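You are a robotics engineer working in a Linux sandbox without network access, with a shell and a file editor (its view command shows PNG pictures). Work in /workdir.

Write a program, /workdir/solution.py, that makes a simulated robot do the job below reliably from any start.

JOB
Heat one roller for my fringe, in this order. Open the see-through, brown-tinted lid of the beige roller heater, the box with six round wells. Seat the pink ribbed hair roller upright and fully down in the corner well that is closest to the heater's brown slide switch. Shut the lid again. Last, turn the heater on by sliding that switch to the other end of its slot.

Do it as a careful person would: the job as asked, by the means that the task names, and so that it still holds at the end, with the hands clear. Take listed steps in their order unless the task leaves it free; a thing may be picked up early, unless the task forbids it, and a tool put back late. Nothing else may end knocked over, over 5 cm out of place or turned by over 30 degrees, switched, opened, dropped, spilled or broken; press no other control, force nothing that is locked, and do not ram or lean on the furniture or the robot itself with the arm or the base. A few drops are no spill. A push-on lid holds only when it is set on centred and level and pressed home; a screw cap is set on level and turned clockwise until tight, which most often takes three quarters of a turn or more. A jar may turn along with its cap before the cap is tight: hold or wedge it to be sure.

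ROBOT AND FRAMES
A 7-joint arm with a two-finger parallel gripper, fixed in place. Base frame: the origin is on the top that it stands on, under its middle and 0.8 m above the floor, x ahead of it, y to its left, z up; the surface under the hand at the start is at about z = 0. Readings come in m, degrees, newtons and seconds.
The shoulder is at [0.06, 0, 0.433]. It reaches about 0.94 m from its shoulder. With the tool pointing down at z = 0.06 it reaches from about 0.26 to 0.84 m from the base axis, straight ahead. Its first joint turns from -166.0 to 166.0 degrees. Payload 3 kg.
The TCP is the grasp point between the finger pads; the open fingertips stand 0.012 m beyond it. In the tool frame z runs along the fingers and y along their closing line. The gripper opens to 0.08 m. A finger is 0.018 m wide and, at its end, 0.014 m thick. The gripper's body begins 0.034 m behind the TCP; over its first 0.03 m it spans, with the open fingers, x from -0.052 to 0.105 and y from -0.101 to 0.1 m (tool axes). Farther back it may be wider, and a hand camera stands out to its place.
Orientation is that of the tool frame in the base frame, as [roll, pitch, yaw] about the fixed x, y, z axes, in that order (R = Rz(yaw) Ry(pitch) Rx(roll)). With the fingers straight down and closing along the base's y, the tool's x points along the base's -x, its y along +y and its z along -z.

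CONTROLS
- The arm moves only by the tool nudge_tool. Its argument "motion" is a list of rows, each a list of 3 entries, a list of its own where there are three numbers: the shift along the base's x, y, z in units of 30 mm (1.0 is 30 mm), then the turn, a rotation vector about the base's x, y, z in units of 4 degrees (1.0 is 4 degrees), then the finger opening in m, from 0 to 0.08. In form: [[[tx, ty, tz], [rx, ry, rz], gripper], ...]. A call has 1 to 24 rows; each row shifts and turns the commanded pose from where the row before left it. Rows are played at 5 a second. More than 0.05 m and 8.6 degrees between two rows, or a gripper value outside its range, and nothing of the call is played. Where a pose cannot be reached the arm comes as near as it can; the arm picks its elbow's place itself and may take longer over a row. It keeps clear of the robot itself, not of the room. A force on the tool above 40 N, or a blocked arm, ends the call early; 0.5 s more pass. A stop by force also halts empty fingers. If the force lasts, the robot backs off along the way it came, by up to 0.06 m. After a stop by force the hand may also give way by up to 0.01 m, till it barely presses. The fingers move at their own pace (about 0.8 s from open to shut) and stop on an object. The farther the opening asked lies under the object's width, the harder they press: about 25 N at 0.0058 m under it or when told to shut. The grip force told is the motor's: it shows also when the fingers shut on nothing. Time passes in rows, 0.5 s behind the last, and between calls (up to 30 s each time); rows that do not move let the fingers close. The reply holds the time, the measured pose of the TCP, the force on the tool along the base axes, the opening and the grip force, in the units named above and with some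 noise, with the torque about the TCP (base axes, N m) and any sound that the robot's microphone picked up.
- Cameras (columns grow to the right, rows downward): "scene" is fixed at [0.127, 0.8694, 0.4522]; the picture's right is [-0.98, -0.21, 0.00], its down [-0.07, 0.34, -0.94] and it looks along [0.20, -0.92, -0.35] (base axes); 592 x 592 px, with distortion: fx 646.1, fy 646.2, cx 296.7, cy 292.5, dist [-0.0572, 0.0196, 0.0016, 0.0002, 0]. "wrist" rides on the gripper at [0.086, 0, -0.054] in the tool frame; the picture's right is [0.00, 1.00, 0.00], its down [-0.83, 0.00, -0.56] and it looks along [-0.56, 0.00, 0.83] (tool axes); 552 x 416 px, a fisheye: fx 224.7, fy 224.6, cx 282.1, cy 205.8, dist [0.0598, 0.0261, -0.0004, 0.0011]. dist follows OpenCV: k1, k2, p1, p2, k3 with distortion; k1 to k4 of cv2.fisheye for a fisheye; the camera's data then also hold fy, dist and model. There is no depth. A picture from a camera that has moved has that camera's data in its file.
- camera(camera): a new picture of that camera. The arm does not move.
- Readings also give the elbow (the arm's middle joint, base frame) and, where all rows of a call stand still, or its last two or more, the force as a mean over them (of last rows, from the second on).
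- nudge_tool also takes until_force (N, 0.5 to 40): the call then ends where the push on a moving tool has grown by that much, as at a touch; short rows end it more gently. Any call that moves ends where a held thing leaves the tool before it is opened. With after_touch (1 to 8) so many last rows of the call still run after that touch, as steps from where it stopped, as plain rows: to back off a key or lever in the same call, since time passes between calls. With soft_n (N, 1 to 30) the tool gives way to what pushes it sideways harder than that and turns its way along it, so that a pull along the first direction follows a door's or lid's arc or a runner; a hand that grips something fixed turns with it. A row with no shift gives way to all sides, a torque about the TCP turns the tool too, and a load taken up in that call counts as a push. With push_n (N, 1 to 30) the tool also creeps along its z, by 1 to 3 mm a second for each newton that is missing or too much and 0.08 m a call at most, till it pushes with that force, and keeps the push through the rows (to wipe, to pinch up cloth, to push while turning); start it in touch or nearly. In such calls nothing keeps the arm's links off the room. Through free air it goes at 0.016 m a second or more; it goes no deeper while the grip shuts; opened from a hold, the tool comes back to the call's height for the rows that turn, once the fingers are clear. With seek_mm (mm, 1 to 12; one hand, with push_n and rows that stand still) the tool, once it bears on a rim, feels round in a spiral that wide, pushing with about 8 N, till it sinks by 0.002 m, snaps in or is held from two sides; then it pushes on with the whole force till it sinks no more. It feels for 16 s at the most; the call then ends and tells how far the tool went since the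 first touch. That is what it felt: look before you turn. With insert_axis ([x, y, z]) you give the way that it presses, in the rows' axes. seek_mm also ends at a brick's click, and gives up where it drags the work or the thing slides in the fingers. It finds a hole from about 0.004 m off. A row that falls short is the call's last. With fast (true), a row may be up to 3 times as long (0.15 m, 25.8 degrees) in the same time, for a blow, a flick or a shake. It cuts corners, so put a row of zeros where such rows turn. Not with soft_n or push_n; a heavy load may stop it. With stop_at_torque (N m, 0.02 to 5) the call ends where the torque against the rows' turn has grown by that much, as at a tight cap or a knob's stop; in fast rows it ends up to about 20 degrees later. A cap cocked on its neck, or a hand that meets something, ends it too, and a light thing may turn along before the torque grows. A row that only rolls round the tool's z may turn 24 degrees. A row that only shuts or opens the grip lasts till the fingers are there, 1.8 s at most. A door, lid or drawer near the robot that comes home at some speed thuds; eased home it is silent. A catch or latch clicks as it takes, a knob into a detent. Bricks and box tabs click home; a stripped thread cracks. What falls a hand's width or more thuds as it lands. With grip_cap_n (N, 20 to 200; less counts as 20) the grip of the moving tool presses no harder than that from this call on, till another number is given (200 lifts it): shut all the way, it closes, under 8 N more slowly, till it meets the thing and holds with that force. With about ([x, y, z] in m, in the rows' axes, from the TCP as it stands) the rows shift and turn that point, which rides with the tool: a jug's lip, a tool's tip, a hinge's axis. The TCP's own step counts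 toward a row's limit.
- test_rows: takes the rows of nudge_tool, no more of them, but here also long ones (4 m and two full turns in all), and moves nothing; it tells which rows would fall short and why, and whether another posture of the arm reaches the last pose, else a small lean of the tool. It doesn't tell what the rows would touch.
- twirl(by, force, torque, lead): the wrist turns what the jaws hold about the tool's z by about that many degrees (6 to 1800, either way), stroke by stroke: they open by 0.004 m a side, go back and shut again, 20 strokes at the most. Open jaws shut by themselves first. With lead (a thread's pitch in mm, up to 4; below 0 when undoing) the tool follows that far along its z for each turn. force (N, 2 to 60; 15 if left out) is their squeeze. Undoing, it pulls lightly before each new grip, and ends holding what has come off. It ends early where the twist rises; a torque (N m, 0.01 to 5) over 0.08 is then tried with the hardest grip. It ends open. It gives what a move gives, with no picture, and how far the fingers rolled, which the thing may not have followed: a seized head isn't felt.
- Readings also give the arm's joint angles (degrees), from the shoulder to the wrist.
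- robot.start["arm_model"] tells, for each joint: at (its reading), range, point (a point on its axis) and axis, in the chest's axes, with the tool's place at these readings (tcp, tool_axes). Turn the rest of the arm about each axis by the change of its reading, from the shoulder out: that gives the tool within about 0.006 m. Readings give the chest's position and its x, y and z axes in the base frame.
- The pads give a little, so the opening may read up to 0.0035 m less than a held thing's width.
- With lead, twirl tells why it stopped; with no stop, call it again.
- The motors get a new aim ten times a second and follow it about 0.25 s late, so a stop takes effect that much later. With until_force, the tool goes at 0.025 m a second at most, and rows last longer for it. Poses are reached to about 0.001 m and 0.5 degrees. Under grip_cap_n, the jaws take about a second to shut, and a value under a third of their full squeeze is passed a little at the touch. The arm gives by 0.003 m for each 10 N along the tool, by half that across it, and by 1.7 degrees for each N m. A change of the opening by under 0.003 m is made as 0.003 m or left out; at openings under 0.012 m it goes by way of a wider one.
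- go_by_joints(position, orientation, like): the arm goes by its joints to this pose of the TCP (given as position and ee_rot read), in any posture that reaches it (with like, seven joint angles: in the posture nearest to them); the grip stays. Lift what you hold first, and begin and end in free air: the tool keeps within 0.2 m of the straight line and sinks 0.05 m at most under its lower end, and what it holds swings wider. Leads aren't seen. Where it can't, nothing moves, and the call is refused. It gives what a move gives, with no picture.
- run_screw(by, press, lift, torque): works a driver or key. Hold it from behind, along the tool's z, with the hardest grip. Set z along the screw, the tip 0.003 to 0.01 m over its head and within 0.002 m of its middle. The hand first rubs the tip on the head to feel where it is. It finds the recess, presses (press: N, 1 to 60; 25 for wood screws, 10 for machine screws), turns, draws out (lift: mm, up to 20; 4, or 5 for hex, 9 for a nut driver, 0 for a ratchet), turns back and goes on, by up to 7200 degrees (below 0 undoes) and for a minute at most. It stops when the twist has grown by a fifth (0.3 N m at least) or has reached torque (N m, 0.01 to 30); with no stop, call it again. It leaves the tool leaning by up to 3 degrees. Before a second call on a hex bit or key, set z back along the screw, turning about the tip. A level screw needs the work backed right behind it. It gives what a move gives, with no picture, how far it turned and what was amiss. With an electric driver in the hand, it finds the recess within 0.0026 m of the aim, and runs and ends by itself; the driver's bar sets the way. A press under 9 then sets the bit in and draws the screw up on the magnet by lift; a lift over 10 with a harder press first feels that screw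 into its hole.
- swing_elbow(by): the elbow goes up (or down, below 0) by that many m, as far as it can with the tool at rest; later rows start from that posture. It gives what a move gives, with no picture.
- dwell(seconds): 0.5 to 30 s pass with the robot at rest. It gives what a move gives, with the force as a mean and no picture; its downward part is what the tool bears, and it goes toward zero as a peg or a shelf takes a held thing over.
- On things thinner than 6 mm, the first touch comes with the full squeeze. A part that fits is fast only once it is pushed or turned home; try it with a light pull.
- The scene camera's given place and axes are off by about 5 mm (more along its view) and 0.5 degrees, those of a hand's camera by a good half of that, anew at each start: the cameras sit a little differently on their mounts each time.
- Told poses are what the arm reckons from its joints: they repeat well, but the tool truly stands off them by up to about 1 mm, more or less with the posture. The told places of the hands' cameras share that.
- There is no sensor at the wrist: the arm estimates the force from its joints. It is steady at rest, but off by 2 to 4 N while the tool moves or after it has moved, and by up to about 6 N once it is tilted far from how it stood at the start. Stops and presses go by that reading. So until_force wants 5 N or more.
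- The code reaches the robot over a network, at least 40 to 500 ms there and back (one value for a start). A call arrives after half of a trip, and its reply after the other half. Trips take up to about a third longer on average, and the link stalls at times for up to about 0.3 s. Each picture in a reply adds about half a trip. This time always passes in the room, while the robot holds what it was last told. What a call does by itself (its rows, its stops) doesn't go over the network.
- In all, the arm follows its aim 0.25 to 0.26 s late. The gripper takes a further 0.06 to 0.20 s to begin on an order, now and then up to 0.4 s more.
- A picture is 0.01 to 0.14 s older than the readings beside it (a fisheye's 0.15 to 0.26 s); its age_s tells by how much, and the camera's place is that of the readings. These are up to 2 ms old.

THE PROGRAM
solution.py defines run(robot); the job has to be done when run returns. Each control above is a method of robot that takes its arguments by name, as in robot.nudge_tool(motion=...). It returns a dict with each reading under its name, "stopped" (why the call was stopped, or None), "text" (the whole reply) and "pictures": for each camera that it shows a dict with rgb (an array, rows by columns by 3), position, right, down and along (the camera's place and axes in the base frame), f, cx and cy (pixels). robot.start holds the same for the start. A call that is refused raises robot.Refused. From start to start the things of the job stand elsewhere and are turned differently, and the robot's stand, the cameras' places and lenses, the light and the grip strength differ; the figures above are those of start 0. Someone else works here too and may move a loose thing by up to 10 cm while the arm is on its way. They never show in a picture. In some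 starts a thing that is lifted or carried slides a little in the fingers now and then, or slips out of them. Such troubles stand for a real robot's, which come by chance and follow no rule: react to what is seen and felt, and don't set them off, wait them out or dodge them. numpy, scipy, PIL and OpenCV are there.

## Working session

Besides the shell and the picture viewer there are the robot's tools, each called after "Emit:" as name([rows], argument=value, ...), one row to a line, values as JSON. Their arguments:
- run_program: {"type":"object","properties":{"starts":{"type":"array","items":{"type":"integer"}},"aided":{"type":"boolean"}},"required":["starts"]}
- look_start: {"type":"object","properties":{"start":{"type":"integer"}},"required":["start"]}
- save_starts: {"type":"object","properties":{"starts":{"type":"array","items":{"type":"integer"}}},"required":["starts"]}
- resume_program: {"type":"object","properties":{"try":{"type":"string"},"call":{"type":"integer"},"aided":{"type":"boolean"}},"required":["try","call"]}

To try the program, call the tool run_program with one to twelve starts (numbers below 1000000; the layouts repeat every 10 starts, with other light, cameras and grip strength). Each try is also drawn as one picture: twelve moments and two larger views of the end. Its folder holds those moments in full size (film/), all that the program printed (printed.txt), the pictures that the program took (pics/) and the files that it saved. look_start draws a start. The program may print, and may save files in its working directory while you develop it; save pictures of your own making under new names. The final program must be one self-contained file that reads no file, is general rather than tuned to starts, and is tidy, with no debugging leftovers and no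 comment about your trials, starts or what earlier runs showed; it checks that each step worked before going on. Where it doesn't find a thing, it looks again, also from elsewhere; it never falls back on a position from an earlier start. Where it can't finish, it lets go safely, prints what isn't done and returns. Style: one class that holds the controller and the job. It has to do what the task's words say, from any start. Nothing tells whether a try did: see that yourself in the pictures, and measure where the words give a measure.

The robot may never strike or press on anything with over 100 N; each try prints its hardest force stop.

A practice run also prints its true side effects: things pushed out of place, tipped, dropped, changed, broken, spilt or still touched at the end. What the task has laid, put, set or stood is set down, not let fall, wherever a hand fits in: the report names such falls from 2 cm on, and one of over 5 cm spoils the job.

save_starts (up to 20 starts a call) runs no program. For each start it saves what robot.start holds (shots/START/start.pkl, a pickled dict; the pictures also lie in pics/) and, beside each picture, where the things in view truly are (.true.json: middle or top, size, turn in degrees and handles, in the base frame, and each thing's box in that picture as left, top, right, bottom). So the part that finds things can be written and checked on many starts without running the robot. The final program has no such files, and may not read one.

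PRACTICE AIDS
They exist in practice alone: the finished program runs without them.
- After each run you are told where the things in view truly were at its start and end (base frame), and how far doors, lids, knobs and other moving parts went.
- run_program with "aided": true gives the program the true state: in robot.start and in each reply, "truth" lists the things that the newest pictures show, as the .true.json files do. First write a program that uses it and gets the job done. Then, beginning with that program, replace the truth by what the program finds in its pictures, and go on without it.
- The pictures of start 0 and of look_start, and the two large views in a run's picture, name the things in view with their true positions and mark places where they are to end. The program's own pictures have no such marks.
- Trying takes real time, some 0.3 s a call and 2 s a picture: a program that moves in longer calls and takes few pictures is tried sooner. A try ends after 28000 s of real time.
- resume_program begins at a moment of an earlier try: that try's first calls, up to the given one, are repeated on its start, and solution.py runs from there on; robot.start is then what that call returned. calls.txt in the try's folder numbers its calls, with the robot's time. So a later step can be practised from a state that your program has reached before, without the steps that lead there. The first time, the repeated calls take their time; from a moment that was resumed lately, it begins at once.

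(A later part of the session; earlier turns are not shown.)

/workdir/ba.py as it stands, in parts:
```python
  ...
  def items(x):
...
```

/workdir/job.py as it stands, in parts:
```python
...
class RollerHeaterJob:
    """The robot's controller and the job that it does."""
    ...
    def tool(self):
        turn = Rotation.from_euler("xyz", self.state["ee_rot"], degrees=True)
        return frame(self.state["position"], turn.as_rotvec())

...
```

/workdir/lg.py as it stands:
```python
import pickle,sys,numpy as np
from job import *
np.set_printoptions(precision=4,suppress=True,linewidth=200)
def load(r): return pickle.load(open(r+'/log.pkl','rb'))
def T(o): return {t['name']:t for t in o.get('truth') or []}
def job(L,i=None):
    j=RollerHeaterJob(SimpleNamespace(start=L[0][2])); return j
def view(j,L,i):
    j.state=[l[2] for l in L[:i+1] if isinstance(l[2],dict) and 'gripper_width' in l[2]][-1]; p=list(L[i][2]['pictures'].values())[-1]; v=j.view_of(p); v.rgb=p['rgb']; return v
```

Emit:
run_program(starts=[10,11,12,13,14,15,16,17,18,19], aided=true)

```text
start 10: the program ran to its end; ended at 167 s after 113 calls; force stops 0; side effects: none; picture: runs/010_start10/film.png
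truly, at the start (base frame, m): roller heater lid middle [0.425, 0.183, 0.097], turned to -0.0 degrees (shut 0.0, open 100.0); pink hair roller middle [0.341, 0.398, 0.035], turned -92.0 degrees; front right roller well top [0.36, 0.161, 0.03], turned -135.0 degrees; roller heater switch middle [0.326, 0.206, 0.062], slid to 0.0 (shut 0.0, open 0.018); toothbrush charger plug middle [0.58, 0.054, 0.24], turned -135.0 degrees; hot roller heater plug middle [0.546, 0.02, 0.24], turned -135.0 degrees; toothbrush head middle [0.508, 0.418, 0.193], turned -135.0 degrees; toothbrush button middle [0.498, 0.428, 0.104], slid to -0.0 (shut 0.0, open 0.002); hot roller heater middle [0.412, 0.196, 0.028], turned -135.0 degrees; electric toothbrush middle [0.509, 0.417, 0.084], turned -135.0 degrees; small spray bottle trigger middle [0.328, -0.089, 0.18], turned to -0.0 degrees (shut 0.0, open 20.0); lid middle [0.424, 0.46, 0.048], turned -125.0 degrees
truly, at the end (base frame, m): roller heater lid middle [0.425, 0.182, 0.097], turned to -0.0 degrees (shut 0.0, open 100.0); pink hair roller middle [0.36, 0.161, 0.065], turned -47.0 degrees; front right roller well top [0.36, 0.16, 0.03], turned -135.0 degrees; roller heater switch middle [0.313, 0.193, 0.062], slid to 0.018 (shut 0.0, open 0.018); hot roller heater middle [0.412, 0.196, 0.028], turned -135.0 degrees; toothbrush head middle [0.508, 0.418, 0.193], turned -135.0 degrees; hand mirror middle [0.206, 0.218, 0.006], turned -93.0 degrees; toothbrush button middle [0.498, 0.428, 0.104], slid to -0.0 (shut 0.0, open 0.002); hot roller heater cord middle [0.421, 0.039, 0.031]; electric toothbrush middle [0.509, 0.417, 0.084], turned -135.0 degrees; lid middle [0.424, 0.46, 0.048], turned -125.0 degrees; hot roller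 heater plug middle [0.546, 0.02, 0.24], turned -135.0 degrees; toothbrush charger plug middle [0.58, 0.054, 0.24], turned -135.0 degrees; body butter jar middle [0.424, 0.46, 0.025], turned -125.0 degrees; toothbrush charger cord middle [0.665, 0.269, 0.025]; small spray bottle middle [0.315, -0.117, 0.112], turned -115.0 degrees
truly, parts that move: roller heater lid turns from 0 (shut) to 100 (open) degrees: -0 at the start, -0 to 100 on the way, -0 at the end; roller heater switch slides from 0 (shut) to 18 (open) mm: 0 at the start, 0 to 18 on the way, 18 at the end; toothbrush button slides from 0 (shut) to 2 (open) mm: -0 at the start, -0 to -0 on the way, -0 at the end; small spray bottle trigger turns from 0 (shut) to 20 (open) degrees: -0 at the start, -0 to -0 on the way, -0 at the end; cleaner start key slides from 0 (shut) to 2 (open) mm: -0 at the start, -0 to -0 on the way, -0 at the end; jewelry cleaner lid turns from 0 (shut) to 104 (open) degrees: -0 at the start, -0 to -0 on the way, -0 at the end
Done: the roller is in its well, the lid is shut and the heater is on.

start 11: the program ran to its end; ended at 164 s after 113 calls; force stops 0; side effects: none; picture: runs/010_start11/film.png
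truly, at the start (base frame, m): roller heater lid middle [0.425, 0.183, 0.097], turned to -0.0 degrees (shut 0.0, open 100.0); pink hair roller middle [0.373, 0.367, 0.035], turned 137.0 degrees; front right roller well top [0.36, 0.161, 0.03], turned -135.0 degrees; roller heater switch middle [0.326, 0.206, 0.062], slid to 0.0 (shut 0.0, open 0.018); small spray bottle trigger middle [0.328, -0.089, 0.18], turned to -0.0 degrees (shut 0.0, open 20.0); hot roller heater plug middle [0.546, 0.02, 0.24], turned -135.0 degrees; toothbrush charger plug middle [0.58, 0.054, 0.24], turned -135.0 degrees; small spray bottle middle [0.315, -0.117, 0.112], turned -115.0 degrees; hot roller heater cord middle [0.421, 0.039, 0.031]
truly, at the end (base frame, m): roller heater lid middle [0.425, 0.183, 0.097], turned to -0.0 degrees (shut 0.0, open 100.0); pink hair roller middle [0.361, 0.161, 0.065], turned 151.0 degrees; front right roller well top [0.36, 0.16, 0.03], turned -134.0 degrees; roller heater switch middle [0.313, 0.192, 0.062], slid to 0.018 (shut 0.0, open 0.018); hot roller heater middle [0.412, 0.197, 0.028], turned -134.0 degrees; toothbrush head middle [0.508, 0.418, 0.193], turned -135.0 degrees; hand mirror middle [0.206, 0.218, 0.006], turned -93.0 degrees; toothbrush button middle [0.498, 0.428, 0.104], slid to -0.0 (shut 0.0, open 0.002); hot roller heater cord middle [0.421, 0.039, 0.031]; electric toothbrush middle [0.509, 0.417, 0.084], turned -135.0 degrees; lid middle [0.424, 0.46, 0.048], turned -125.0 degrees; hot roller heater plug middle [0.546, 0.02, 0.24], turned -135.0 degrees; body butter jar middle [0.424, 0.46, 0.025], turned -125.0 degrees; small spray bottle trigger middle [0.328, -0.089, 0.18], turned to -0.0 degrees (shut 0.0, open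 20.0); toothbrush charger cord middle [0.665, 0.269, 0.025]; small spray bottle middle [0.315, -0.117, 0.112], turned -115.0 degrees
truly, parts that move: roller heater lid turns from 0 (shut) to 100 (open) degrees: -0 at the start, -0 to 100 on the way, -0 at the end; roller heater switch slides from 0 (shut) to 18 (open) mm: 0 at the start, 0 to 18 on the way, 18 at the end; small spray bottle trigger turns from 0 (shut) to 20 (open) degrees: -0 at the start, -0 to -0 on the way, -0 at the end; toothbrush button slides from 0 (shut) to 2 (open) mm: -0 at the start, -0 to -0 on the way, -0 at the end; cleaner start key slides from 0 (shut) to 2 (open) mm: -0 at the start, -0 to -0 on the way, -0 at the end; jewelry cleaner lid turns from 0 (shut) to 104 (open) degrees: -0 at the start, -0 to -0 on the way, -0 at the end
Done: the roller is in its well, the lid is shut and the heater is on.

start 12: the program ran to its end; ended at 182 s after 114 calls; force stops 0; side effects: none; picture: runs/010_start12/film.png
truly, at the start (base frame, m): roller heater lid middle [0.39, 0.218, 0.097], turned to -0.0 degrees (shut 0.0, open 100.0); pink hair roller middle [0.295, 0.383, 0.035], turned -81.0 degrees; front right roller well top [0.325, 0.196, 0.03], turned -135.0 degrees; roller heater switch middle [0.291, 0.241, 0.062], slid to 0.0 (shut 0.0, open 0.018); toothbrush charger plug middle [0.544, 0.089, 0.24], turned -135.0 degrees; hot roller heater plug middle [0.51, 0.056, 0.24], turned -135.0 degrees; small spray bottle trigger middle [0.292, -0.053, 0.18], turned to -0.0 degrees (shut 0.0, open 20.0); toothbrush head middle [0.473, 0.454, 0.193], turned -135.0 degrees; hot roller heater cord middle [0.386, 0.074, 0.031]; hot roller heater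 middle [0.376, 0.232, 0.028], turned -135.0 degrees
truly, at the end (base frame, m): roller heater lid middle [0.39, 0.216, 0.097], turned to -0.0 degrees (shut 0.0, open 100.0); pink hair roller middle [0.325, 0.194, 0.065], turned -82.0 degrees; front right roller well top [0.325, 0.194, 0.03], turned -135.0 degrees; roller heater switch middle [0.278, 0.227, 0.062], slid to 0.0176 (shut 0.0, open 0.018); hot roller heater middle [0.377, 0.23, 0.028], turned -135.0 degrees; toothbrush head middle [0.473, 0.454, 0.193], turned -135.0 degrees; hand mirror middle [0.171, 0.253, 0.006], turned -93.0 degrees; toothbrush button middle [0.463, 0.463, 0.104], slid to -0.0 (shut 0.0, open 0.002); hot roller heater cord middle [0.386, 0.074, 0.031]; electric toothbrush middle [0.474, 0.453, 0.084], turned -135.0 degrees; hot roller heater plug middle [0.51, 0.056, 0.24], turned -135.0 degrees; lid middle [0.389, 0.495, 0.048], turned -125.0 degrees; toothbrush charger plug middle [0.544, 0.089, 0.24], turned -135.0 degrees; body butter jar middle [0.389, 0.495, 0.025], turned -125.0 degrees; toothbrush charger cord middle [0.629, 0.304, 0.025]; small spray bottle middle [0.279, -0.081, 0.112], turned -115.0 degrees
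truly, parts that move: roller heater lid turns from 0 (shut) to 100 (open) degrees: -0 at the start, -0 to 100 on the way, -0 at the end; roller heater switch slides from 0 (shut) to 18 (open) mm: 0 at the start, 0 to 18 on the way, 17.6 at the end; small spray bottle trigger turns from 0 (shut) to 20 (open) degrees: -0 at the start, -0 to -0 on the way, -0 at the end; toothbrush button slides from 0 (shut) to 2 (open) mm: -0 at the start, -0 to -0 on the way, -0 at the end; top right drawer slides from 0 (shut) to 410 (open) mm: 0 at the start, 0 to 0 on the way, 0 at the end; cleaner start key slides from 0 (shut) to 2 (open) mm: -0 at the start, -0 to -0 on the way, -0 at the end; jewelry cleaner lid turns from 0 (shut) to 104 (open) degrees: -0 at the start, -0 to -0 on the way, -0 at the end
Done: the roller is in its well, the lid is shut and the heater is on.

start 13: the program ran to its end; ended at 170 s after 113 calls; force stops 0; side effects: none; picture: runs/010_start13/film.png
truly, at the start (base frame, m): roller heater lid middle [0.39, 0.218, 0.097], turned to -0.0 degrees (shut 0.0, open 100.0); pink hair roller middle [0.327, 0.448, 0.035], turned 111.0 degrees; front right roller well top [0.325, 0.196, 0.03], turned -135.0 degrees; roller heater switch middle [0.291, 0.241, 0.062], slid to 0.0 (shut 0.0, open 0.018); toothbrush head middle [0.473, 0.454, 0.193], turned -135.0 degrees; lid middle [0.389, 0.495, 0.048], turned -125.0 degrees; hand mirror middle [0.171, 0.253, 0.006], turned -93.0 degrees; toothbrush button middle [0.463, 0.463, 0.104], slid to -0.0 (shut 0.0, open 0.002); body butter jar middle [0.389, 0.495, 0.025], turned -125.0 degrees
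truly, at the end (base frame, m): roller heater lid middle [0.39, 0.217, 0.097], turned to -0.0 degrees (shut 0.0, open 100.0); pink hair roller middle [0.324, 0.195, 0.065], turned 171.0 degrees; front right roller well top [0.325, 0.195, 0.03], turned -135.0 degrees; roller heater switch middle [0.278, 0.228, 0.062], slid to 0.018 (shut 0.0, open 0.018); hot roller heater middle [0.377, 0.231, 0.028], turned -135.0 degrees; toothbrush head middle [0.473, 0.454, 0.193], turned -135.0 degrees; hand mirror middle [0.171, 0.253, 0.006], turned -93.0 degrees; toothbrush button middle [0.463, 0.463, 0.104], slid to -0.0 (shut 0.0, open 0.002); hot roller heater cord middle [0.386, 0.074, 0.031]; electric toothbrush middle [0.474, 0.453, 0.084], turned -135.0 degrees; hot roller heater plug middle [0.51, 0.056, 0.24], turned -135.0 degrees; lid middle [0.389, 0.495, 0.048], turned -125.0 degrees; toothbrush charger plug middle [0.544, 0.089, 0.24], turned -135.0 degrees; body butter jar middle [0.389, 0.495, 0.025], turned -125.0 degrees; small spray bottle trigger middle [0.292, -0.053, 0.18], turned to -0.0 degrees (shut 0.0, open 20.0); toothbrush charger cord middle [0.629, 0.304, 0.025]
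truly, parts that move: roller heater lid turns from 0 (shut) to 100 (open) degrees: -0 at the start, -0 to 100 on the way, -0 at the end; roller heater switch slides from 0 (shut) to 18 (open) mm: 0 at the start, 0 to 18 on the way, 18 at the end; toothbrush button slides from 0 (shut) to 2 (open) mm: -0 at the start, -0 to -0 on the way, -0 at the end; small spray bottle trigger turns from 0 (shut) to 20 (open) degrees: -0 at the start, -0 to -0 on the way, -0 at the end; cleaner start key slides from 0 (shut) to 2 (open) mm: -0 at the start, -0 to -0 on the way, -0 at the end; jewelry cleaner lid turns from 0 (shut) to 104 (open) degrees: -0 at the start, -0 to -0 on the way, -0 at the end
Done: the roller is in its well, the lid is shut and the heater is on.

start 14: the program ran to its end; ended at 199 s after 126 calls; force stops 0; side effects: none; picture: runs/010_start14/film.png
truly, at the start (base frame, m): roller heater lid middle [0.425, 0.254, 0.097], turned to -0.0 degrees (shut 0.0, open 100.0); pink hair roller middle [0.366, 0.595, 0.035], turned -99.0 degrees; front right roller well top [0.36, 0.231, 0.03], turned -135.0 degrees; roller heater switch middle [0.326, 0.277, 0.062], slid to 0.0 (shut 0.0, open 0.018)
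truly, at the end (base frame, m): roller heater lid middle [0.426, 0.254, 0.097], turned to -0.0 degrees (shut 0.0, open 100.0); pink hair roller middle [0.36, 0.23, 0.065], turned -98.0 degrees; front right roller well top [0.36, 0.231, 0.03], turned -135.0 degrees; roller heater switch middle [0.313, 0.263, 0.062], slid to 0.018 (shut 0.0, open 0.018); hot roller heater middle [0.412, 0.267, 0.028], turned -135.0 degrees; toothbrush head middle [0.508, 0.489, 0.193], turned -135.0 degrees; hand mirror middle [0.206, 0.288, 0.006], turned -93.0 degrees; toothbrush button middle [0.498, 0.499, 0.104], slid to -0.0 (shut 0.0, open 0.002); hot roller heater cord middle [0.421, 0.11, 0.031]; electric toothbrush middle [0.509, 0.488, 0.084], turned -135.0 degrees; lid middle [0.424, 0.53, 0.048], turned -125.0 degrees; hot roller heater plug middle [0.546, 0.091, 0.24], turned -135.0 degrees; body butter jar middle [0.424, 0.53, 0.025], turned -125.0 degrees; small spray bottle trigger middle [0.328, -0.018, 0.18], turned to -0.0 degrees (shut 0.0, open 20.0); toothbrush charger cord middle [0.665, 0.34, 0.025]; small spray bottle middle [0.315, -0.046, 0.112], turned -115.0 degrees
truly, parts that move: roller heater lid turns from 0 (shut) to 100 (open) degrees: -0 at the start, -0 to 100 on the way, -0 at the end; roller heater switch slides from 0 (shut) to 18 (open) mm: 0 at the start, 0 to 18 on the way, 18 at the end; small spray bottle trigger turns from 0 (shut) to 20 (open) degrees: -0 at the start, -0 to -0 on the way, -0 at the end; toothbrush button slides from 0 (shut) to 2 (open) mm: -0 at the start, -0 to -0 on the way, -0 at the end; cleaner start key slides from 0 (shut) to 2 (open) mm: -0 at the start, -0 to -0 on the way, -0 at the end; jewelry cleaner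 lid turns from 0 (shut) to 104 (open) degrees: -0 at the start, -0 to -0 on the way, -0 at the end; wide counter drawer slides from 0 (shut) to 410 (open) mm: 0 at the start, 0 to 0 on the way, 0 at the end
Done: the roller is in its well, the lid is shut and the heater is on.

start 15: the program ran to its end; ended at 187 s after 122 calls; force stops 0; side effects: none; picture: runs/010_start15/film.png
truly, at the start (base frame, m): roller heater lid middle [0.39, 0.218, 0.097], turned to -0.0 degrees (shut 0.0, open 100.0); pink hair roller middle [0.34, 0.569, 0.035], turned 61.0 degrees; roller heater switch middle [0.291, 0.241, 0.062], slid to 0.0 (shut 0.0, open 0.018); toothbrush head middle [0.473, 0.454, 0.193], turned -135.0 degrees; toothbrush button middle [0.463, 0.463, 0.104], slid to -0.0 (shut 0.0, open 0.002); toothbrush charger plug middle [0.544, 0.089, 0.24], turned -135.0 degrees; hot roller heater plug middle [0.51, 0.056, 0.24], turned -135.0 degrees; electric toothbrush middle [0.474, 0.453, 0.084], turned -135.0 degrees; hot roller heater middle [0.376, 0.232, 0.028], turned -135.0 degrees; lid middle [0.389, 0.495, 0.048], turned -125.0 degrees; body butter jar middle [0.389, 0.495, 0.025], turned -125.0 degrees; hand mirror middle [0.171, 0.253, 0.006], turned -93.0 degrees; hot roller heater cord middle [0.386, 0.074, 0.031]; small spray bottle trigger middle [0.292, -0.053, 0.18], turned to -0.0 degrees (shut 0.0, open 20.0); toothbrush charger cord middle [0.629, 0.304, 0.025]; toothbrush charger middle [0.615, 0.389, 0.017], turned -135.0 degrees
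truly, at the end (base frame, m): roller heater lid middle [0.39, 0.217, 0.097], turned to -0.0 degrees (shut 0.0, open 100.0); pink hair roller middle [0.325, 0.194, 0.065], turned 76.0 degrees; front right roller well top [0.324, 0.195, 0.03], turned -135.0 degrees; roller heater switch middle [0.278, 0.228, 0.062], slid to 0.018 (shut 0.0, open 0.018); hot roller heater middle [0.376, 0.231, 0.028], turned -135.0 degrees; toothbrush head middle [0.473, 0.454, 0.193], turned -135.0 degrees; hand mirror middle [0.171, 0.253, 0.006], turned -93.0 degrees; toothbrush button middle [0.463, 0.463, 0.104], slid to -0.0 (shut 0.0, open 0.002); hot roller heater cord middle [0.385, 0.074, 0.031]; electric toothbrush middle [0.474, 0.453, 0.084], turned -135.0 degrees; hot roller heater plug middle [0.51, 0.056, 0.24], turned -135.0 degrees; lid middle [0.389, 0.495, 0.048], turned -125.0 degrees; toothbrush charger plug middle [0.544, 0.089, 0.24], turned -135.0 degrees; body butter jar middle [0.389, 0.495, 0.025], turned -125.0 degrees; toothbrush charger cord middle [0.629, 0.304, 0.025]; small spray bottle middle [0.279, -0.081, 0.112], turned -115.0 degrees
truly, parts that move: roller heater lid turns from 0 (shut) to 100 (open) degrees: -0 at the start, -0 to 100 on the way, -0 at the end; roller heater switch slides from 0 (shut) to 18 (open) mm: 0 at the start, 0 to 18 on the way, 18 at the end; toothbrush button slides from 0 (shut) to 2 (open) mm: -0 at the start, -0 to -0 on the way, -0 at the end; small spray bottle trigger turns from 0 (shut) to 20 (open) degrees: -0 at the start, -0 to -0 on the way, -0 at the end; top right drawer slides from 0 (shut) to 410 (open) mm: 0 at the start, 0 to 0 on the way, 0 at the end; cleaner start key slides from 0 (shut) to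 2 (open) mm: -0 at the start, -0 to -0 on the way, -0 at the end; jewelry cleaner lid turns from 0 (shut) to 104 (open) degrees: -0 at the start, -0 to -0 on the way, -0 at the end
Done: the roller is in its well, the lid is shut and the heater is on.

start 16: the program ran to its end; ended at 169 s after 110 calls; force stops 0; side effects: none; picture: runs/010_start16/film.png
truly, at the start (base frame, m): roller heater lid middle [0.425, 0.183, 0.097], turned to -0.0 degrees (shut 0.0, open 100.0); pink hair roller middle [0.312, 0.357, 0.035], turned -108.0 degrees; front right roller well top [0.36, 0.161, 0.03], turned -135.0 degrees; roller heater switch middle [0.326, 0.206, 0.062], slid to 0.0 (shut 0.0, open 0.018); toothbrush head middle [0.508, 0.418, 0.193], turned -135.0 degrees; toothbrush button middle [0.498, 0.428, 0.104], slid to -0.0 (shut 0.0, open 0.002)
truly, at the end (base frame, m): roller heater lid middle [0.426, 0.181, 0.097], turned to -0.0 degrees (shut 0.0, open 100.0); pink hair roller middle [0.36, 0.16, 0.065], turned -108.0 degrees; front right roller well top [0.36, 0.159, 0.03], turned -135.0 degrees; roller heater switch middle [0.314, 0.192, 0.062], slid to 0.018 (shut 0.0, open 0.018); hot roller heater middle [0.412, 0.195, 0.028], turned -135.0 degrees; toothbrush head middle [0.508, 0.418, 0.193], turned -135.0 degrees; hand mirror middle [0.206, 0.218, 0.006], turned -93.0 degrees; toothbrush button middle [0.498, 0.428, 0.104], slid to -0.0 (shut 0.0, open 0.002); hot roller heater cord middle [0.421, 0.039, 0.031]; electric toothbrush middle [0.509, 0.417, 0.084], turned -135.0 degrees; lid middle [0.424, 0.46, 0.048], turned -125.0 degrees; hot roller heater plug middle [0.546, 0.02, 0.24], turned -135.0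 degrees; toothbrush charger plug middle [0.58, 0.054, 0.24], turned -135.0 degrees; body butter jar middle [0.424, 0.46, 0.025], turned -125.0 degrees; small spray bottle trigger middle [0.328, -0.089, 0.18], turned to -0.0 degrees (shut 0.0, open 20.0); toothbrush charger cord middle [0.665, 0.269, 0.025]
truly, parts that move: roller heater lid turns from 0 (shut) to 100 (open) degrees: -0 at the start, -0 to 100 on the way, -0 at the end; roller heater switch slides from 0 (shut) to 18 (open) mm: 0 at the start, 0 to 18 on the way, 18 at the end; toothbrush button slides from 0 (shut) to 2 (open) mm: -0 at the start, -0 to -0 on the way, -0 at the end; small spray bottle trigger turns from 0 (shut) to 20 (open) degrees: -0 at the start, -0 to -0 on the way, -0 at the end; cleaner start key slides from 0 (shut) to 2 (open) mm: -0 at the start, -0 to -0 on the way, -0 at the end; jewelry cleaner lid turns from 0 (shut) to 104 (open) degrees: -0 at the start, -0 to -0 on the way, -0 at the end
Done: the roller is in its well, the lid is shut and the heater is on.

start 17: the program ran to its end; ended at 184 s after 131 calls; force stops 0; side effects: none; picture: runs/010_start17/film.png
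truly, at the start (base frame, m): roller heater lid middle [0.39, 0.218, 0.097], turned to -0.0 degrees (shut 0.0, open 100.0); pink hair roller middle [0.336, 0.559, 0.035], turned 37.0 degrees; front right roller well top [0.325, 0.196, 0.03], turned -135.0 degrees; roller heater switch middle [0.291, 0.241, 0.062], slid to 0.0 (shut 0.0, open 0.018); small spray bottle trigger middle [0.292, -0.053, 0.18], turned to -0.0 degrees (shut 0.0, open 20.0); hot roller heater plug middle [0.51, 0.056, 0.24], turned -135.0 degrees; toothbrush charger plug middle [0.544, 0.089, 0.24], turned -135.0 degrees; small spray bottle middle [0.279, -0.081, 0.112], turned -115.0 degrees; hot roller heater cord middle [0.386, 0.074, 0.031]
truly, at the end (base frame, m): roller heater lid middle [0.39, 0.218, 0.097], turned to -0.0 degrees (shut 0.0, open 100.0); pink hair roller middle [0.325, 0.196, 0.065], turned 6.0 degrees; front right roller well top [0.324, 0.196, 0.03], turned -135.0 degrees; roller heater switch middle [0.278, 0.228, 0.062], slid to 0.018 (shut 0.0, open 0.018); hot roller heater middle [0.376, 0.231, 0.028], turned -135.0 degrees; toothbrush head middle [0.473, 0.454, 0.193], turned -135.0 degrees; hand mirror middle [0.171, 0.253, 0.006], turned -93.0 degrees; toothbrush button middle [0.463, 0.463, 0.104], slid to -0.0 (shut 0.0, open 0.002); hot roller heater cord middle [0.386, 0.074, 0.031]; electric toothbrush middle [0.474, 0.453, 0.084], turned -135.0 degrees; lid middle [0.389, 0.495, 0.048], turned -125.0 degrees; hot roller heater plug middle [0.51, 0.056, 0.24], turned -135.0 degrees; toothbrush charger plug middle [0.544, 0.089, 0.24], turned -135.0 degrees; body butter jar middle [0.389, 0.495, 0.025], turned -125.0 degrees; small spray bottle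 trigger middle [0.292, -0.053, 0.18], turned to -0.0 degrees (shut 0.0, open 20.0); toothbrush charger cord middle [0.629, 0.304, 0.025]
truly, parts that move: roller heater lid turns from 0 (shut) to 100 (open) degrees: -0 at the start, -0 to 100 on the way, -0 at the end; roller heater switch slides from 0 (shut) to 18 (open) mm: 0 at the start, 0 to 18 on the way, 18 at the end; small spray bottle trigger turns from 0 (shut) to 20 (open) degrees: -0 at the start, -0 to -0 on the way, -0 at the end; toothbrush button slides from 0 (shut) to 2 (open) mm: -0 at the start, -0 to -0 on the way, -0 at the end; top right drawer slides from 0 (shut) to 410 (open) mm: 0 at the start, 0 to 0 on the way, 0 at the end; cleaner start key slides from 0 (shut) to 2 (open) mm: -0 at the start, -0 to -0 on the way, -0 at the end; jewelry cleaner lid turns from 0 (shut) to 104 (open) degrees: -0 at the start, -0 to -0 on the way, -0 at the end; wide counter drawer slides from 0 (shut) to 410 (open) mm: 0 at the start, 0 to 0 on the way, 0 at the end
Done: the roller is in its well, the lid is shut and the heater is on.

start 18: the program ran to its end; ended at 165 s after 118 calls; force stops 0; side effects: none; picture: runs/010_start18/film.png
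truly, at the start (base frame, m): roller heater lid middle [0.425, 0.183, 0.097], turned to -0.0 degrees (shut 0.0, open 100.0); pink hair roller middle [0.334, 0.342, 0.035], turned -50.0 degrees; roller heater switch middle [0.326, 0.206, 0.062], slid to 0.0 (shut 0.0, open 0.018); toothbrush charger plug middle [0.58, 0.054, 0.24], turned -135.0 degrees; hot roller heater plug middle [0.546, 0.02, 0.24], turned -135.0 degrees; toothbrush head middle [0.508, 0.418, 0.193], turned -135.0 degrees; small spray bottle trigger middle [0.328, -0.089, 0.18], turned to -0.0 degrees (shut 0.0, open 20.0); hot roller heater middle [0.412, 0.196, 0.028], turned -135.0 degrees; hot roller heater cord middle [0.421, 0.039, 0.031]; toothbrush button middle [0.498, 0.428, 0.104], slid to -0.0 (shut 0.0, open 0.002); electric toothbrush middle [0.509, 0.417, 0.084], turned -135.0 degrees; toothbrush charger cord middle [0.665, 0.269, 0.025]
truly, at the end (base frame, m): roller heater lid middle [0.425, 0.182, 0.097], turned to -0.0 degrees (shut 0.0, open 100.0); pink hair roller middle [0.359, 0.16, 0.065], turned -51.0 degrees; front right roller well top [0.359, 0.16, 0.03], turned -135.0 degrees; roller heater switch middle [0.313, 0.192, 0.062], slid to 0.018 (shut 0.0, open 0.018); hot roller heater middle [0.411, 0.196, 0.028], turned -135.0 degrees; toothbrush head middle [0.508, 0.418, 0.193], turned -135.0 degrees; hand mirror middle [0.206, 0.218, 0.006], turned -93.0 degrees; toothbrush button middle [0.498, 0.428, 0.104], slid to -0.0 (shut 0.0, open 0.002); hot roller heater cord middle [0.421, 0.039, 0.031]; electric toothbrush middle [0.509, 0.417, 0.084], turned -135.0 degrees; hot roller heater plug middle [0.546, 0.02, 0.24], turned -135.0 degrees; lid middle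 [0.424, 0.46, 0.048], turned -125.0 degrees; toothbrush charger plug middle [0.58, 0.054, 0.24], turned -135.0 degrees; body butter jar middle [0.424, 0.46, 0.025], turned -125.0 degrees; small spray bottle trigger middle [0.328, -0.089, 0.18], turned to -0.0 degrees (shut 0.0, open 20.0); toothbrush charger cord middle [0.665, 0.269, 0.025]
truly, parts that move: roller heater lid turns from 0 (shut) to 100 (open) degrees: -0 at the start, -0 to 100 on the way, -0 at the end; roller heater switch slides from 0 (shut) to 18 (open) mm: 0 at the start, 0 to 18 on the way, 18 at the end; small spray bottle trigger turns from 0 (shut) to 20 (open) degrees: -0 at the start, -0 to -0 on the way, -0 at the end; toothbrush button slides from 0 (shut) to 2 (open) mm: -0 at the start, -0 to -0 on the way, -0 at the end; cleaner start key slides from 0 (shut) to 2 (open) mm: -0 at the start, -0 to -0 on the way, -0 at the end; jewelry cleaner lid turns from 0 (shut) to 104 (open) degrees: -0 at the start, -0 to -0 on the way, -0 at the end
Done: the roller is in its well, the lid is shut and the heater is on.

start 19: the program ran to its end; ended at 174 s after 116 calls; force stops 0; side effects: none; picture: runs/010_start19/film.png
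truly, at the start (base frame, m): roller heater lid middle [0.425, 0.183, 0.097], turned to -0.0 degrees (shut 0.0, open 100.0); pink hair roller middle [0.297, 0.396, 0.035], turned 75.0 degrees; front right roller well top [0.36, 0.161, 0.03], turned -135.0 degrees; roller heater switch middle [0.326, 0.206, 0.062], slid to 0.0 (shut 0.0, open 0.018); hot roller heater plug middle [0.546, 0.02, 0.24], turned -135.0 degrees; toothbrush charger plug middle [0.58, 0.054, 0.24], turned -135.0 degrees; small spray bottle trigger middle [0.328, -0.089, 0.18], turned to -0.0 degrees (shut 0.0, open 20.0); small spray bottle middle [0.315, -0.117, 0.112], turned -115.0 degrees; hot roller heater cord middle [0.421, 0.039, 0.031]
truly, at the end (base frame, m): roller heater lid middle [0.425, 0.182, 0.097], turned to -0.0 degrees (shut 0.0, open 100.0); pink hair roller middle [0.36, 0.16, 0.065], turned 75.0 degrees; front right roller well top [0.36, 0.16, 0.03], turned -135.0 degrees; roller heater switch middle [0.313, 0.193, 0.062], slid to 0.018 (shut 0.0, open 0.018); hot roller heater middle [0.412, 0.196, 0.028], turned -135.0 degrees; toothbrush head middle [0.508, 0.418, 0.193], turned -135.0 degrees; hand mirror middle [0.206, 0.218, 0.006], turned -93.0 degrees; toothbrush button middle [0.498, 0.428, 0.104], slid to -0.0 (shut 0.0, open 0.002); hot roller heater cord middle [0.421, 0.039, 0.031]; electric toothbrush middle [0.509, 0.417, 0.084], turned -135.0 degrees; lid middle [0.424, 0.46, 0.048], turned -125.0 degrees; hot roller heater plug middle [0.546, 0.02, 0.24], turned -135.0 degrees; toothbrush charger plug middle [0.58, 0.054, 0.24], turned -135.0 degrees; body butter jar middle [0.424, 0.46, 0.025], turned -125.0 degrees; toothbrush charger cord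 middle [0.665, 0.269, 0.025]; small spray bottle middle [0.315, -0.117, 0.112], turned -115.0 degrees
truly, parts that move: roller heater lid turns from 0 (shut) to 100 (open) degrees: -0 at the start, -0 to 100 on the way, -0 at the end; roller heater switch slides from 0 (shut) to 18 (open) mm: 0 at the start, 0 to 18 on the way, 18 at the end; small spray bottle trigger turns from 0 (shut) to 20 (open) degrees: -0 at the start, -0 to -0 on the way, -0 at the end; toothbrush button slides from 0 (shut) to 2 (open) mm: -0 at the start, -0 to -0 on the way, -0 at the end; top right drawer slides from 0 (shut) to 410 (open) mm: 0 at the start, 0 to 0 on the way, 0 at the end; cleaner start key slides from 0 (shut) to 2 (open) mm: -0 at the start, -0 to -0 on the way, -0 at the end; jewelry cleaner lid turns from 0 (shut) to 104 (open) degrees: -0 at the start, -0 to -0 on the way, -0 at the end
Done: the roller is in its well, the lid is shut and the heater is on.
```

```bash
cd /workdir; python3 an.py 010 | grep -vE "^   (held)" | cut -c1-260; python3 an.py 010 | grep held | cut -c1-200 | awk '{print $4,$6,$9,"|",$(NF-7),$(NF-5),$(NF-2)}' | head -12
```

```text
== runs/010_start10 Done: the roller is in its well, the lid is shut and the heater is on.
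   #66 z0.0802 touch | #67 z0.08 touch | #92 z0.1296 thud,touch
   shares [0.82, 1.0, 0.9, 0.9, 0.92, 0.97] Fmax 12
   lid ['(-0.0, -0.0, [[53, 120]])', '(99.0, 100.0, [[39, 114]])', '(98.6, 100.0, [[42, 115]])', '(-0.0, -0.0, [[50, 120]])', '(-0.0, -0.0, [[71, 120]])'] knob ['(-0.0003, 0.0, [[11, 12]])', '(0.0178, 0.018, [[11, 12]])']
== runs/010_start11 Done: the roller is in its well, the lid is shut and the heater is on.
   #66 z0.0901 touch | #67 z0.09 touch | #92 z0.1265 touch
   shares [1.0, 0.97, 0.92, 0.94, 0.95, 0.92] Fmax 12
   lid ['(0.1, -0.0, [[69, 120]])', '(100.1, 100.0, [[35, 115]])', '(99.5, 100.0, [[44, 116]])', '(0.1, -0.0, [[69, 121]])', '(0.2, -0.0, [[63, 120]])'] knob ['(np.float64(1.97060036431668e-05), 0.0, [[11, 12]])', '(0.0177, 0.018, [[10, 12]])']
== runs/010_start12 Done: the roller is in its well, the lid is shut and the heater is on.
   #64 z0.0784 touch | #65 z0.0784 touch | #92 z0.1291 touch
   shares [0.97, 0.95, 0.95, 0.97, 0.92, 0.96] Fmax 11
   lid ['(0.0, -0.0, [[76, 120]])', '(99.0, 100.0, [[39, 112]])', '(98.8, 100.0, [[35, 115]])', '(0.0, -0.0, [[70, 120]])', '(0.0, -0.0, [[71, 120]])'] knob ['(np.float64(-4.60385763272801e-05), 0.0, [[9, 12]])', '(0.0174, 0.0176, [[7, 12]])']
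== runs/010_start13 Done: the roller is in its well, the lid is shut and the heater is on.
   #66 z0.0803 touch | #67 z0.0804 touch | #92 z0.1287 touch
   shares [0.97, 1.0, 0.97, 0.97, 0.97, 0.97] Fmax 9
   lid ['(-0.0, -0.0, [[49, 120]])', '(99.1, 100.0, [[41, 114]])', '(98.7, 100.0, [[45, 115]])', '(-0.0, -0.0, [[67, 121]])', '(-0.0, -0.0, [[62, 120]])'] knob ['(-0.0001, 0.0, [[11, 12]])', '(0.0177, 0.018, [[12, 12]])']
== runs/010_start14 Done: the roller is in its well, the lid is shut and the heater is on.
   #71 z0.0794 touch | #72 z0.0793 touch | #95 z0.1308 thud,touch
   shares [1.0, 0.98, 0.93, 0.95, 0.98, 0.98, 1.0] Fmax 13
   lid ['(0.0, -0.0, [[65, 120]])', '(99.1, 100.0, [[37, 115]])', '(98.9, 100.0, [[30, 116]])', '(0.0, -0.0, [[74, 122]])', '(0.0, -0.0, [[71, 120]])'] knob ['(np.float64(-7.632357770803163e-05), 0.0, [[12, 14]])', '(0.0168, 0.0171, [[12, 14]])', '(0.0179, 0.0
== runs/010_start15 Done: the roller is in its well, the lid is shut and the heater is on.
   #75 z0.0803 touch | #76 z0.0803 touch | #101 z0.1299 touch
   shares [0.97, 0.96, 0.98, 0.92, 0.94, 0.97, 1.0] Fmax 14
   lid ['(0.0, -0.0, [[52, 121]])', '(99.1, 100.0, [[48, 116]])', '(99.1, 100.0, [[43, 116]])', '(-0.0, -0.0, [[52, 122]])', '(-0.0, -0.0, [[53, 121]])'] knob ['(np.float64(-7.243672430276093e-05), 0.0, [[12, 12]])', '(0.0176, 0.018, [[12, 12]])']
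== runs/010_start16 Done: the roller is in its well, the lid is shut and the heater is on.
   #60 z0.0796 touch | #61 z0.0796 touch | #87 z0.1303 thud,touch
   shares [1.0, 0.97, 0.97, 0.97, 0.97, 1.0] Fmax 11
   lid ['(0.0, -0.0, [[54, 120]])', '(98.8, 100.0, [[32, 113]])', '(98.8, 100.0, [[45, 114]])', '(0.0, -0.0, [[58, 121]])', '(-0.1, -0.0, [[66, 120]])'] knob ['(np.float64(4.380570994997384e-05), 0.0, [[12, 12]])', '(0.0179, 0.018, [[12, 12]])']
== runs/010_start17 Done: the roller is in its well, the lid is shut and the heater is on.
   fit_heater [0.1s] False err [ 0.3 -0.6 -0.5] -0.1 [[40, 40], [15, 40], [38, 40], [28, 28], |    REFUSED go_by_joints it found no way there; nothing moved | fit_heater [0.0s] False  [[0, 0]] at None | match_ledge [0.9s] None | match_ledge [1.4s] None |    RE
   shares [0.86, 0.94, 1.0, 0.93, 0.95, 0.97, 0.85] Fmax 10
   lid ['(0.0, -0.0, [[50, 120]])', '(100.0, 100.0, [[38, 114]])', '(99.3, 100.0, [[29, 114]])', '(0.1, -0.0, [[52, 121]])', '(0.0, -0.0, [[49, 119]])'] knob ['(np.float64(-4.892530064338666e-05), 0.0, [[11, 14]])', '(0.0177, 0.018, [[11, 12]])']
== runs/010_start18 Done: the roller is in its well, the lid is shut and the heater is on.
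   #64 z0.0798 touch | #65 z0.0796 touch | #93 z0.1276 touch
   shares [0.97, 0.94, 0.98, 0.98, 1.0, 0.99] Fmax 12
   lid ['(-0.0, -0.0, [[66, 120]])', '(99.4, 100.0, [[45, 115]])', '(99.1, 100.0, [[52, 116]])', '(-0.0, -0.0, [[63, 121]])', '(0.0, -0.0, [[51, 121]])'] knob ['(0.0001, 0.0, [[9, 12]])', '(None, 0.018, [[4, 12]])', '(None, 0.018, [[4, 12]])', '(0.0179, 0.018,
== runs/010_start19 Done: the roller is in its well, the lid is shut and the heater is on.
   #68 z0.0802 touch | #69 z0.0802 touch | #94 z0.1284 touch
   shares [0.91, 0.98, 0.95, 0.95, 0.97, 1.0] Fmax 9
   lid ['(0.0, -0.0, [[57, 120]])', '(99.1, 100.0, [[39, 115]])', '(98.8, 100.0, [[43, 115]])', '(0.0, -0.0, [[56, 120]])', '(0.0, -0.0, [[56, 120]])'] knob ['(-0.0001, 0.0, [[11, 12]])', '(0.0178, 0.018, [[12, 12]])']
-0.0001 ax 0.002 | -0.0001 ax 0.004
-0. ax 0.001 | -0.0001 ax 0.004
0.0001 ax -0.006 | -0. ax -0.005
0.0001 ax 0.002 | 0.0001 ax 0.004
0.0007 0.017 [ | -0.0001 ax 0.002
0.0002 0.0171] 0.009 | -0.0001 ] 0.003
0. ax -0.004 | -0. ax -0.004
-0.0002 ax -0.001 | -0.0001 ax 0.002
0.0011 0.0164] 0.016 | -0.0002 ax 0.005
0.0006 0.0171] 0.008 | 0.0005 0.0171] -0.003
```

```bash
cd /workdir && f(){ sed -e 's/q \[[^]]*\]//' $1 | cut -c1-175; }; f runs/010_start11/trace.txt | sed -n '/pick_roller/,/seen_seated/p'; echo; f runs/010_start17/trace.txt | sed -n '1,/^survey.*/p' ; f runs/010_start17/trace.txt | sed -n '/^survey/,/^survey/p' | head -40
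```

```text
pick_roller [1.5s] c [-0.0004 -0.      0.0269] ax [ 0.02   0.001 -1.   ]
  #55 86s [-0.0947 -0.1487  0.1473] F [ 0. -1. -2.] w 0.0319 34  100.0 0.0   
limber [0.0s] 
  #56 87s [-0.0301 -0.1496  0.1469] F [ 1. -1. -1.] w 0.0319 34  100.0 0.0   
  #57 88s [-0.0311 -0.1477  0.1568] F [ 1. -2. -3.] w 0.0319 34  100.0 0.0   
  #58 89s [-0.0302 -0.1477  0.1462] F [-1. -0. -0.] w 0.0319 35  100.0 0.0   
  #59 92s [ 0.0625 -0.0124  0.1469] F [-0. -2. -1.] w 0.0319 34  100.0 0.0   
fit_roller [0.1s] ('c [0.3572 0.1619 0.1214] ax [ 0.003 -0.002  1.   ] errH [-0.1 -2.6 -0.6] tilt 1', 0.94)
roller_in_hand [0.2s] c [-0.0003 -0.0001  0.0269] ax [ 0.014  0.003 -1.   ]
fit_heater [0.1s] True err [-0.5 -1.9  0.1] 0.4 [[35, 40], [138, 142]] at [0.4111 0.1972 0.0001]
  #61 94s [ 0.0608 -0.0125  0.128 ] F [ 1. -1. -1.] w 0.0319 34  100.0 0.0   
  #62 94s [ 0.0608 -0.0126  0.1282] F [ 1. -1. -1.] w 0.0319 34  100.0 0.0   
  #63 95s [ 0.062  -0.0129  0.1273] F [ 0. -2. -1.] w 0.0319 34  100.0 0.0   
fit_roller [0.2s] ('c [0.3581 0.1618 0.1006] ax [-0.001  0.01   1.   ] errH [ 0.  -2.6 -0.4] tilt 1', 0.95)
roller_in_hand [0.2s] c [-0.0004 -0.0001  0.0269] ax [ 0.014  0.004 -1.   ]
fit_heater [0.0s] True err [-0.5 -1.9  0.8] 0.3 [[34, 40], [133, 134]] at [0.4112 0.1972 0.0008]
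  #65 96s [ 0.0617 -0.0129  0.1201] F [ 1. -2. -1.] w 0.0319 34  100.0 0.0   
  #66 101s [ 0.0612 -0.0126  0.0901] F [ 1. -2.  0.] w 0.0319 34  100.0 0.0 {'until_force': 7} {'stopped in row 17': "the force on the tool changed by as much as was asked; th
  #67 102s [ 0.0612 -0.0126  0.09  ] F [ 1. -2. -0.] w 0.0319 34  100.0 0.0 {'until_force': 7} {'stopped in row 2': "the force on the tool changed by as much as was asked; the
  #68 103s [ 0.0612 -0.0126  0.09  ] F [ 0. -2. -1.] w 0.049 0  100.0 0.0 {'grip_cap_n': 25}  
  #69 105s [ 0.0615 -0.0128  0.1349] F [ 0. -0. -2.] w 0.049 0  100.0 0.0   
  #70 106s [ 0.0614 -0.0129  0.1497] F [ 0.  0. -0.] w 0.049 0  100.0 0.0   
  #71 107s [ 0.0605 -0.0349  0.1699] F [ 0. -0. -1.] w 0.049 0  100.0 0.0   
  #73 108s [-0.0104 -0.0345  0.1698] F [ 0. -1. -2.] w 0.049 0  100.0 0.0   
fit_heater [0.1s] True err [-2.  -1.3 -0.8] 0.3 [[31, 40], [174, 192]] at [ 0.4126  0.1978 -0.0008]
fit_roller [0.2s] ('c [0.3605 0.1621 0.0611] ax [ 0.018 -0.048  0.999] errH [-0.4 -1.1 -3.9] tilt 0', 0.92)
seen_seated [0.4s] True

calibrate_on_pads [1.5s] [-0.0025 -0.0025  0.0025]
spot_lid [0.0s] [array([0.36, 0.2 , 0.  ]), array([-0.59, -0.53,  0.  ]), array([0.38, 0.35, 0.  ])]
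limber [0.0s] 
  #1 4s [0.3601 0.2003 0.3292] F [ 0. -1. -2.] w 0.08 0  -0.0 0.0   
calibrate_on_pads [3.2s] [-0.0025 -0.0025  0.003 ]
match_ledge [1.0s] (array([0.377 , 0.2339, 0.    ]), -135)
fit_heater [0.0s] True err [-2.1 -1.6 -0.2] -0.0 [[40, 40]] at [ 0.377   0.2341 -0.0002]
limber [0.0s] 
  #3 10s [-0.0199 -0.1003  0.3003] F [-0.  0. -0.] w 0.08 0  -0.0 0.0   
fit_heater [0.0s] True err [-1.2 -2.6 -0.5] -0.3 [[38, 40]] at [ 0.3756  0.2342 -0.0005]
  #5 12s [-0.0001 -0.0297  0.1901] F [ 1. -1. -2.] w 0.08 0  -0.0 0.0   
fit_heater [0.0s] True err [ 0.3 -0.6 -0.5] -0.1 [[38, 40]] at [ 0.376   0.2318 -0.0005]
fit_heater [0.1s] False err [ 0.3 -0.6 -0.5] -0.1 [[40, 40], [15, 40], [38, 40], [28, 28], [28, 28], [28, 28]] at [ 0.376   0.2318 -0.0005]
survey [0.3s] (array([-0.0025, -0.0025,  0.003 ]), array([0., 0., 0.]))
survey [0.3s] (array([-0.0025, -0.0025,  0.003 ]), array([0., 0., 0.]))
  #7 14s [0.3548 0.2558 0.3308] F [ 2. -0. -2.] w 0.08 0  -0.0 0.0   
spot_lid [0.0s] [array([0.37, 0.21, 0.  ]), array([-0.43, -0.27,  0.  ]), array([-0.57, -0.49,  0.  ])]
  #10 16s [0.3548 0.2556 0.3304] F [ 0. -0.  0.] w 0.08 0  -0.0 0.0 {'like': array([-14., -32.,  57., 153.,  35.,  51.,  60.])}  
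   REFUSED go_by_joints it found no way there; nothing moved
limber [0.3s] 
  #12 18s [0.2428 0.1807 0.3305] F [1. 1. 0.] w 0.08 0  -0.0 0.0  {'out of reach, approached as far as the arm can': "row 5 (row 5: the arm would meet the robot's body; short 
  #13 19s [0.2431 0.1809 0.3305] F [1. 1. 0.] w 0.08 0  -0.0 0.0  {'out of reach, approached as far as the arm can': "row 1 (row 1: the arm would meet the robot's body; short 
calibrate_on_pads [2.8s] [-0.0025 -0.0025  0.002 ]
match_ledge [1.0s] (array([-0.5932, -0.2298,  0.    ]), -159)
fit_heater [0.0s] False  [[0, 0]] at None
spot_lid [0.0s] [array([0.38, 0.21, 0.  ]), array([-0.43, -0.27,  0.  ]), array([-0.57, -0.49,  0.  ])]
limber [0.0s] 
  #15 23s [0.2431 0.1809 0.3305] F [1. 1. 0.] w 0.08 0  -0.0 0.0  {'out of reach, approached as far as the arm can': "row 1 (row 1: the arm would meet the robot's body; short 
  #16 24s [0.2431 0.1809 0.3305] F [1. 1. 0.] w 0.08 0  -0.0 0.0  {'out of reach, approached as far as the arm can': "row 1 (row 1: the arm would meet the robot's body; short 
calibrate_on_pads [2.7s] [-0.0025 -0.0025  0.0025]
match_ledge [0.9s] None
spot_lid [0.0s] [array([0.38, 0.21, 0.  ]), array([-0.43, -0.27,  0.  ]), array([-0.57, -0.49,  0.  ])]
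limber [0.1s] 
  #18 29s [0.2431 0.1809 0.3305] F [1. 1. 0.] w 0.08 0  -0.0 0.0  {'out of reach, approached as far as the arm can': "row 1 (row 1: the arm would meet the robot's body; short 
calibrate_on_pads [3.2s] [-0.0025 -0.0025  0.0025]
match_ledge [1.4s] None
spot_lid [0.0s] [array([0.38, 0.21, 0.  ]), array([-0.43, -0.27,  0.  ]), array([-0.57, -0.49,  0.  ])]
   REFUSED go_by_joints it found no way there; nothing moved
limber [0.1s] 
  #21 35s [0.246  0.1766 0.3305] F [-1.  1. -1.] w 0.08 0  -0.0 0.0  {'out of reach, approached as far as the arm can': "row 4 (row 4: the arm would meet the robot's body; sho
calibrate_on_pads [3.2s] [-0.0025 -0.0025  0.0025]
match_ledge [1.1s] (array([0.376 , 0.2315, 0.    ]), -135)
fit_heater [0.0s] True err [ 0.6 -1.2  0. ] -0.1 [[40, 40]] at [0.3753 0.2319 0.    ]
   REFUSED go_by_joints it found no way there; nothing moved
limber [0.1s] 
  #24 41s [-0.0205 -0.1009  0.3005] F [ 0. -0. -1.] w 0.08 0  -0.0 0.0   
fit_heater [0.0s] True err [-1.7 -2.  -0.2] -0.2 [[38, 40]] at [ 0.3764  0.234  -0.0002]
  #26 43s [ 0.0006 -0.03    0.1893] F [ 0. -1. -0.] w 0.08 0  -0.0 0.0   
fit_heater [0.0s] True err [ 1.  -1.6 -0.8] -0.1 [[38, 40]] at [ 0.3748  0.2319 -0.0008]
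fit_heater [0.1s] True err [ 0.8 -1.9 -0.8] 0.0 [[40, 40], [23, 40], [38, 40], [28, 28], [28, 28], [28, 28]] at [ 0.3747  0.2322 -0.0008]
survey [0.4s] (array([-0.0021, -0.0025,  0.0024]), array([ 0.0012, -0.0011, -0.0027]))
```

```bash
cd /workdir && cat > t6.py <<'EOF'
from lg import *
import glob
for d in sorted(glob.glob('runs/010_*'))+sorted(glob.glob('runs/009_*')):
    L=load(d); out=[]
    for i in range(2,len(L)):
        if L[i][0]=='camera' and L[i-1][0]=='nudge_tool' and 'wrist' in L[i][2]['pictures']:
            p=L[i][2]['pictures']['wrist']; a=L[i-1][2]; b=L[i][2]
            j=RollerHeaterJob(SimpleNamespace(start=L[0][2])); j.state=a
            cam=(j.tool@j.camera_in_tool)[:3,3]
            out.append((1000*np.linalg.norm(cam-p['position']), b['clock']-a['clock'], p['age_s']))
    out=np.array(out); print(d[-7:], 'moved mm',np.round(out[:3,0],1),'max',out[:,0].max().round(1),'dt min',out[:,1].min().round(2),'age',out[:,2].min(),out[:,2].max())
print(L[2][2].keys())
EOF
python3 t6.py
```

```text
Traceback (most recent call last):
  File "/workdir/t6.py", line 10, in <module>
    out.append((1000*np.linalg.norm(cam-p['position']), b['clock']-a['clock'], p['age_s']))
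                                                        ~^^^^^^^^^
KeyError: 'clock'
```

```bash
cd /workdir && python3 - <<'EOF'
from lg import *
L=load('runs/010_start17'); print({k:(v if k not in('pictures','truth') else '') for k,v in L[4][2].items()}); print({k:v for k,v in L[4][2]['pictures']['wrist'].items() if k!='rgb'})
EOF
head -8 runs/010_start17/calls.txt | cut -c1-150
sed -i "s/b\['clock'\]-a\['clock'\]/0/" t6.py; python3 t6.py
```

```text
{'stopped': None, 'text': 'taken', 'taken': '', 'truth': '', 'pictures': ''}
{'position': array([0.2591, 0.3798, 0.3539]), 'right': array([0.7095, 0.7047, 0.0045]), 'down': array([ 0.5809, -0.5883,  0.5626]), 'along': array([ 0.3991, -0.3965, -0.8268]), 'f': 224.7, 'cx': 282.1, 'cy': 205.8, 'fy': 224.6, 'dist': array([ 0.0598,  0.0261, -0.0004,  0.0011]), 'model': 'fisheye', 'age_s': 0.23}
1 4.1 s nudge_tool
2 4.1 s camera
3 10.5 s nudge_tool
4 10.6 s camera
5 12.2 s nudge_tool
6 12.3 s camera
7 14.2 s nudge_tool
8 14.3 s camera
start10 moved mm [0.4 0.4 0.7] max 1.6 dt min 0.0 age 0.181 0.211
start11 moved mm [0.4 0.7 0.4] max 0.8 dt min 0.0 age 0.226 0.256
start12 moved mm [0.4 0.3 0.1] max 0.9 dt min 0.0 age 0.217 0.249
start13 moved mm [0.5 0.3 0.5] max 0.7 dt min 0.0 age 0.197 0.225
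start14 moved mm [0.6 0.9 1.2] max 1.2 dt min 0.0 age 0.193 0.225
start15 moved mm [0.8 0.3 0.3] max 0.8 dt min 0.0 age 0.16 0.189
start16 moved mm [0.7 0.7 0.4] max 1.0 dt min 0.0 age 0.201 0.231
start17 moved mm [0.1 0.5 0.2] max 0.8 dt min 0.0 age 0.227 0.257
start18 moved mm [0.5 0.8 0.2] max 1.0 dt min 0.0 age 0.21 0.24
start19 moved mm [0.9 0.6 0.3] max 0.9 dt min 0.0 age 0.19 0.219
_start0 moved mm [1.  0.9 0.8] max 1.4 dt min 0.0 age 0.172 0.201
_start2 moved mm [0.5 0.7 0.8] max 0.9 dt min 0.0 age 0.209 0.237
_start3 moved mm [1.  0.7 0.7] max 1.4 dt min 0.0 age 0.226 0.254
_start5 moved mm [0.7 0.6 0.4] max 1.0 dt min 0.0 age 0.202 0.234
_start6 moved mm [0.7 0.5 0.6] max 1.1 dt min 0.0 age 0.198 0.229
_start7 moved mm [0.4 0.8 0.4] max 1.1 dt min 0.0 age 0.231 0.257
_start8 moved mm [0.5 0.4 0.7] max 0.9 dt min 0.0 age 0.176 0.208
_start9 moved mm [0.3 0.2 0.6] max 0.8 dt min 0.0 age 0.185 0.209
dict_keys(['stopped', 'text', 'taken', 'truth', 'pictures'])
```

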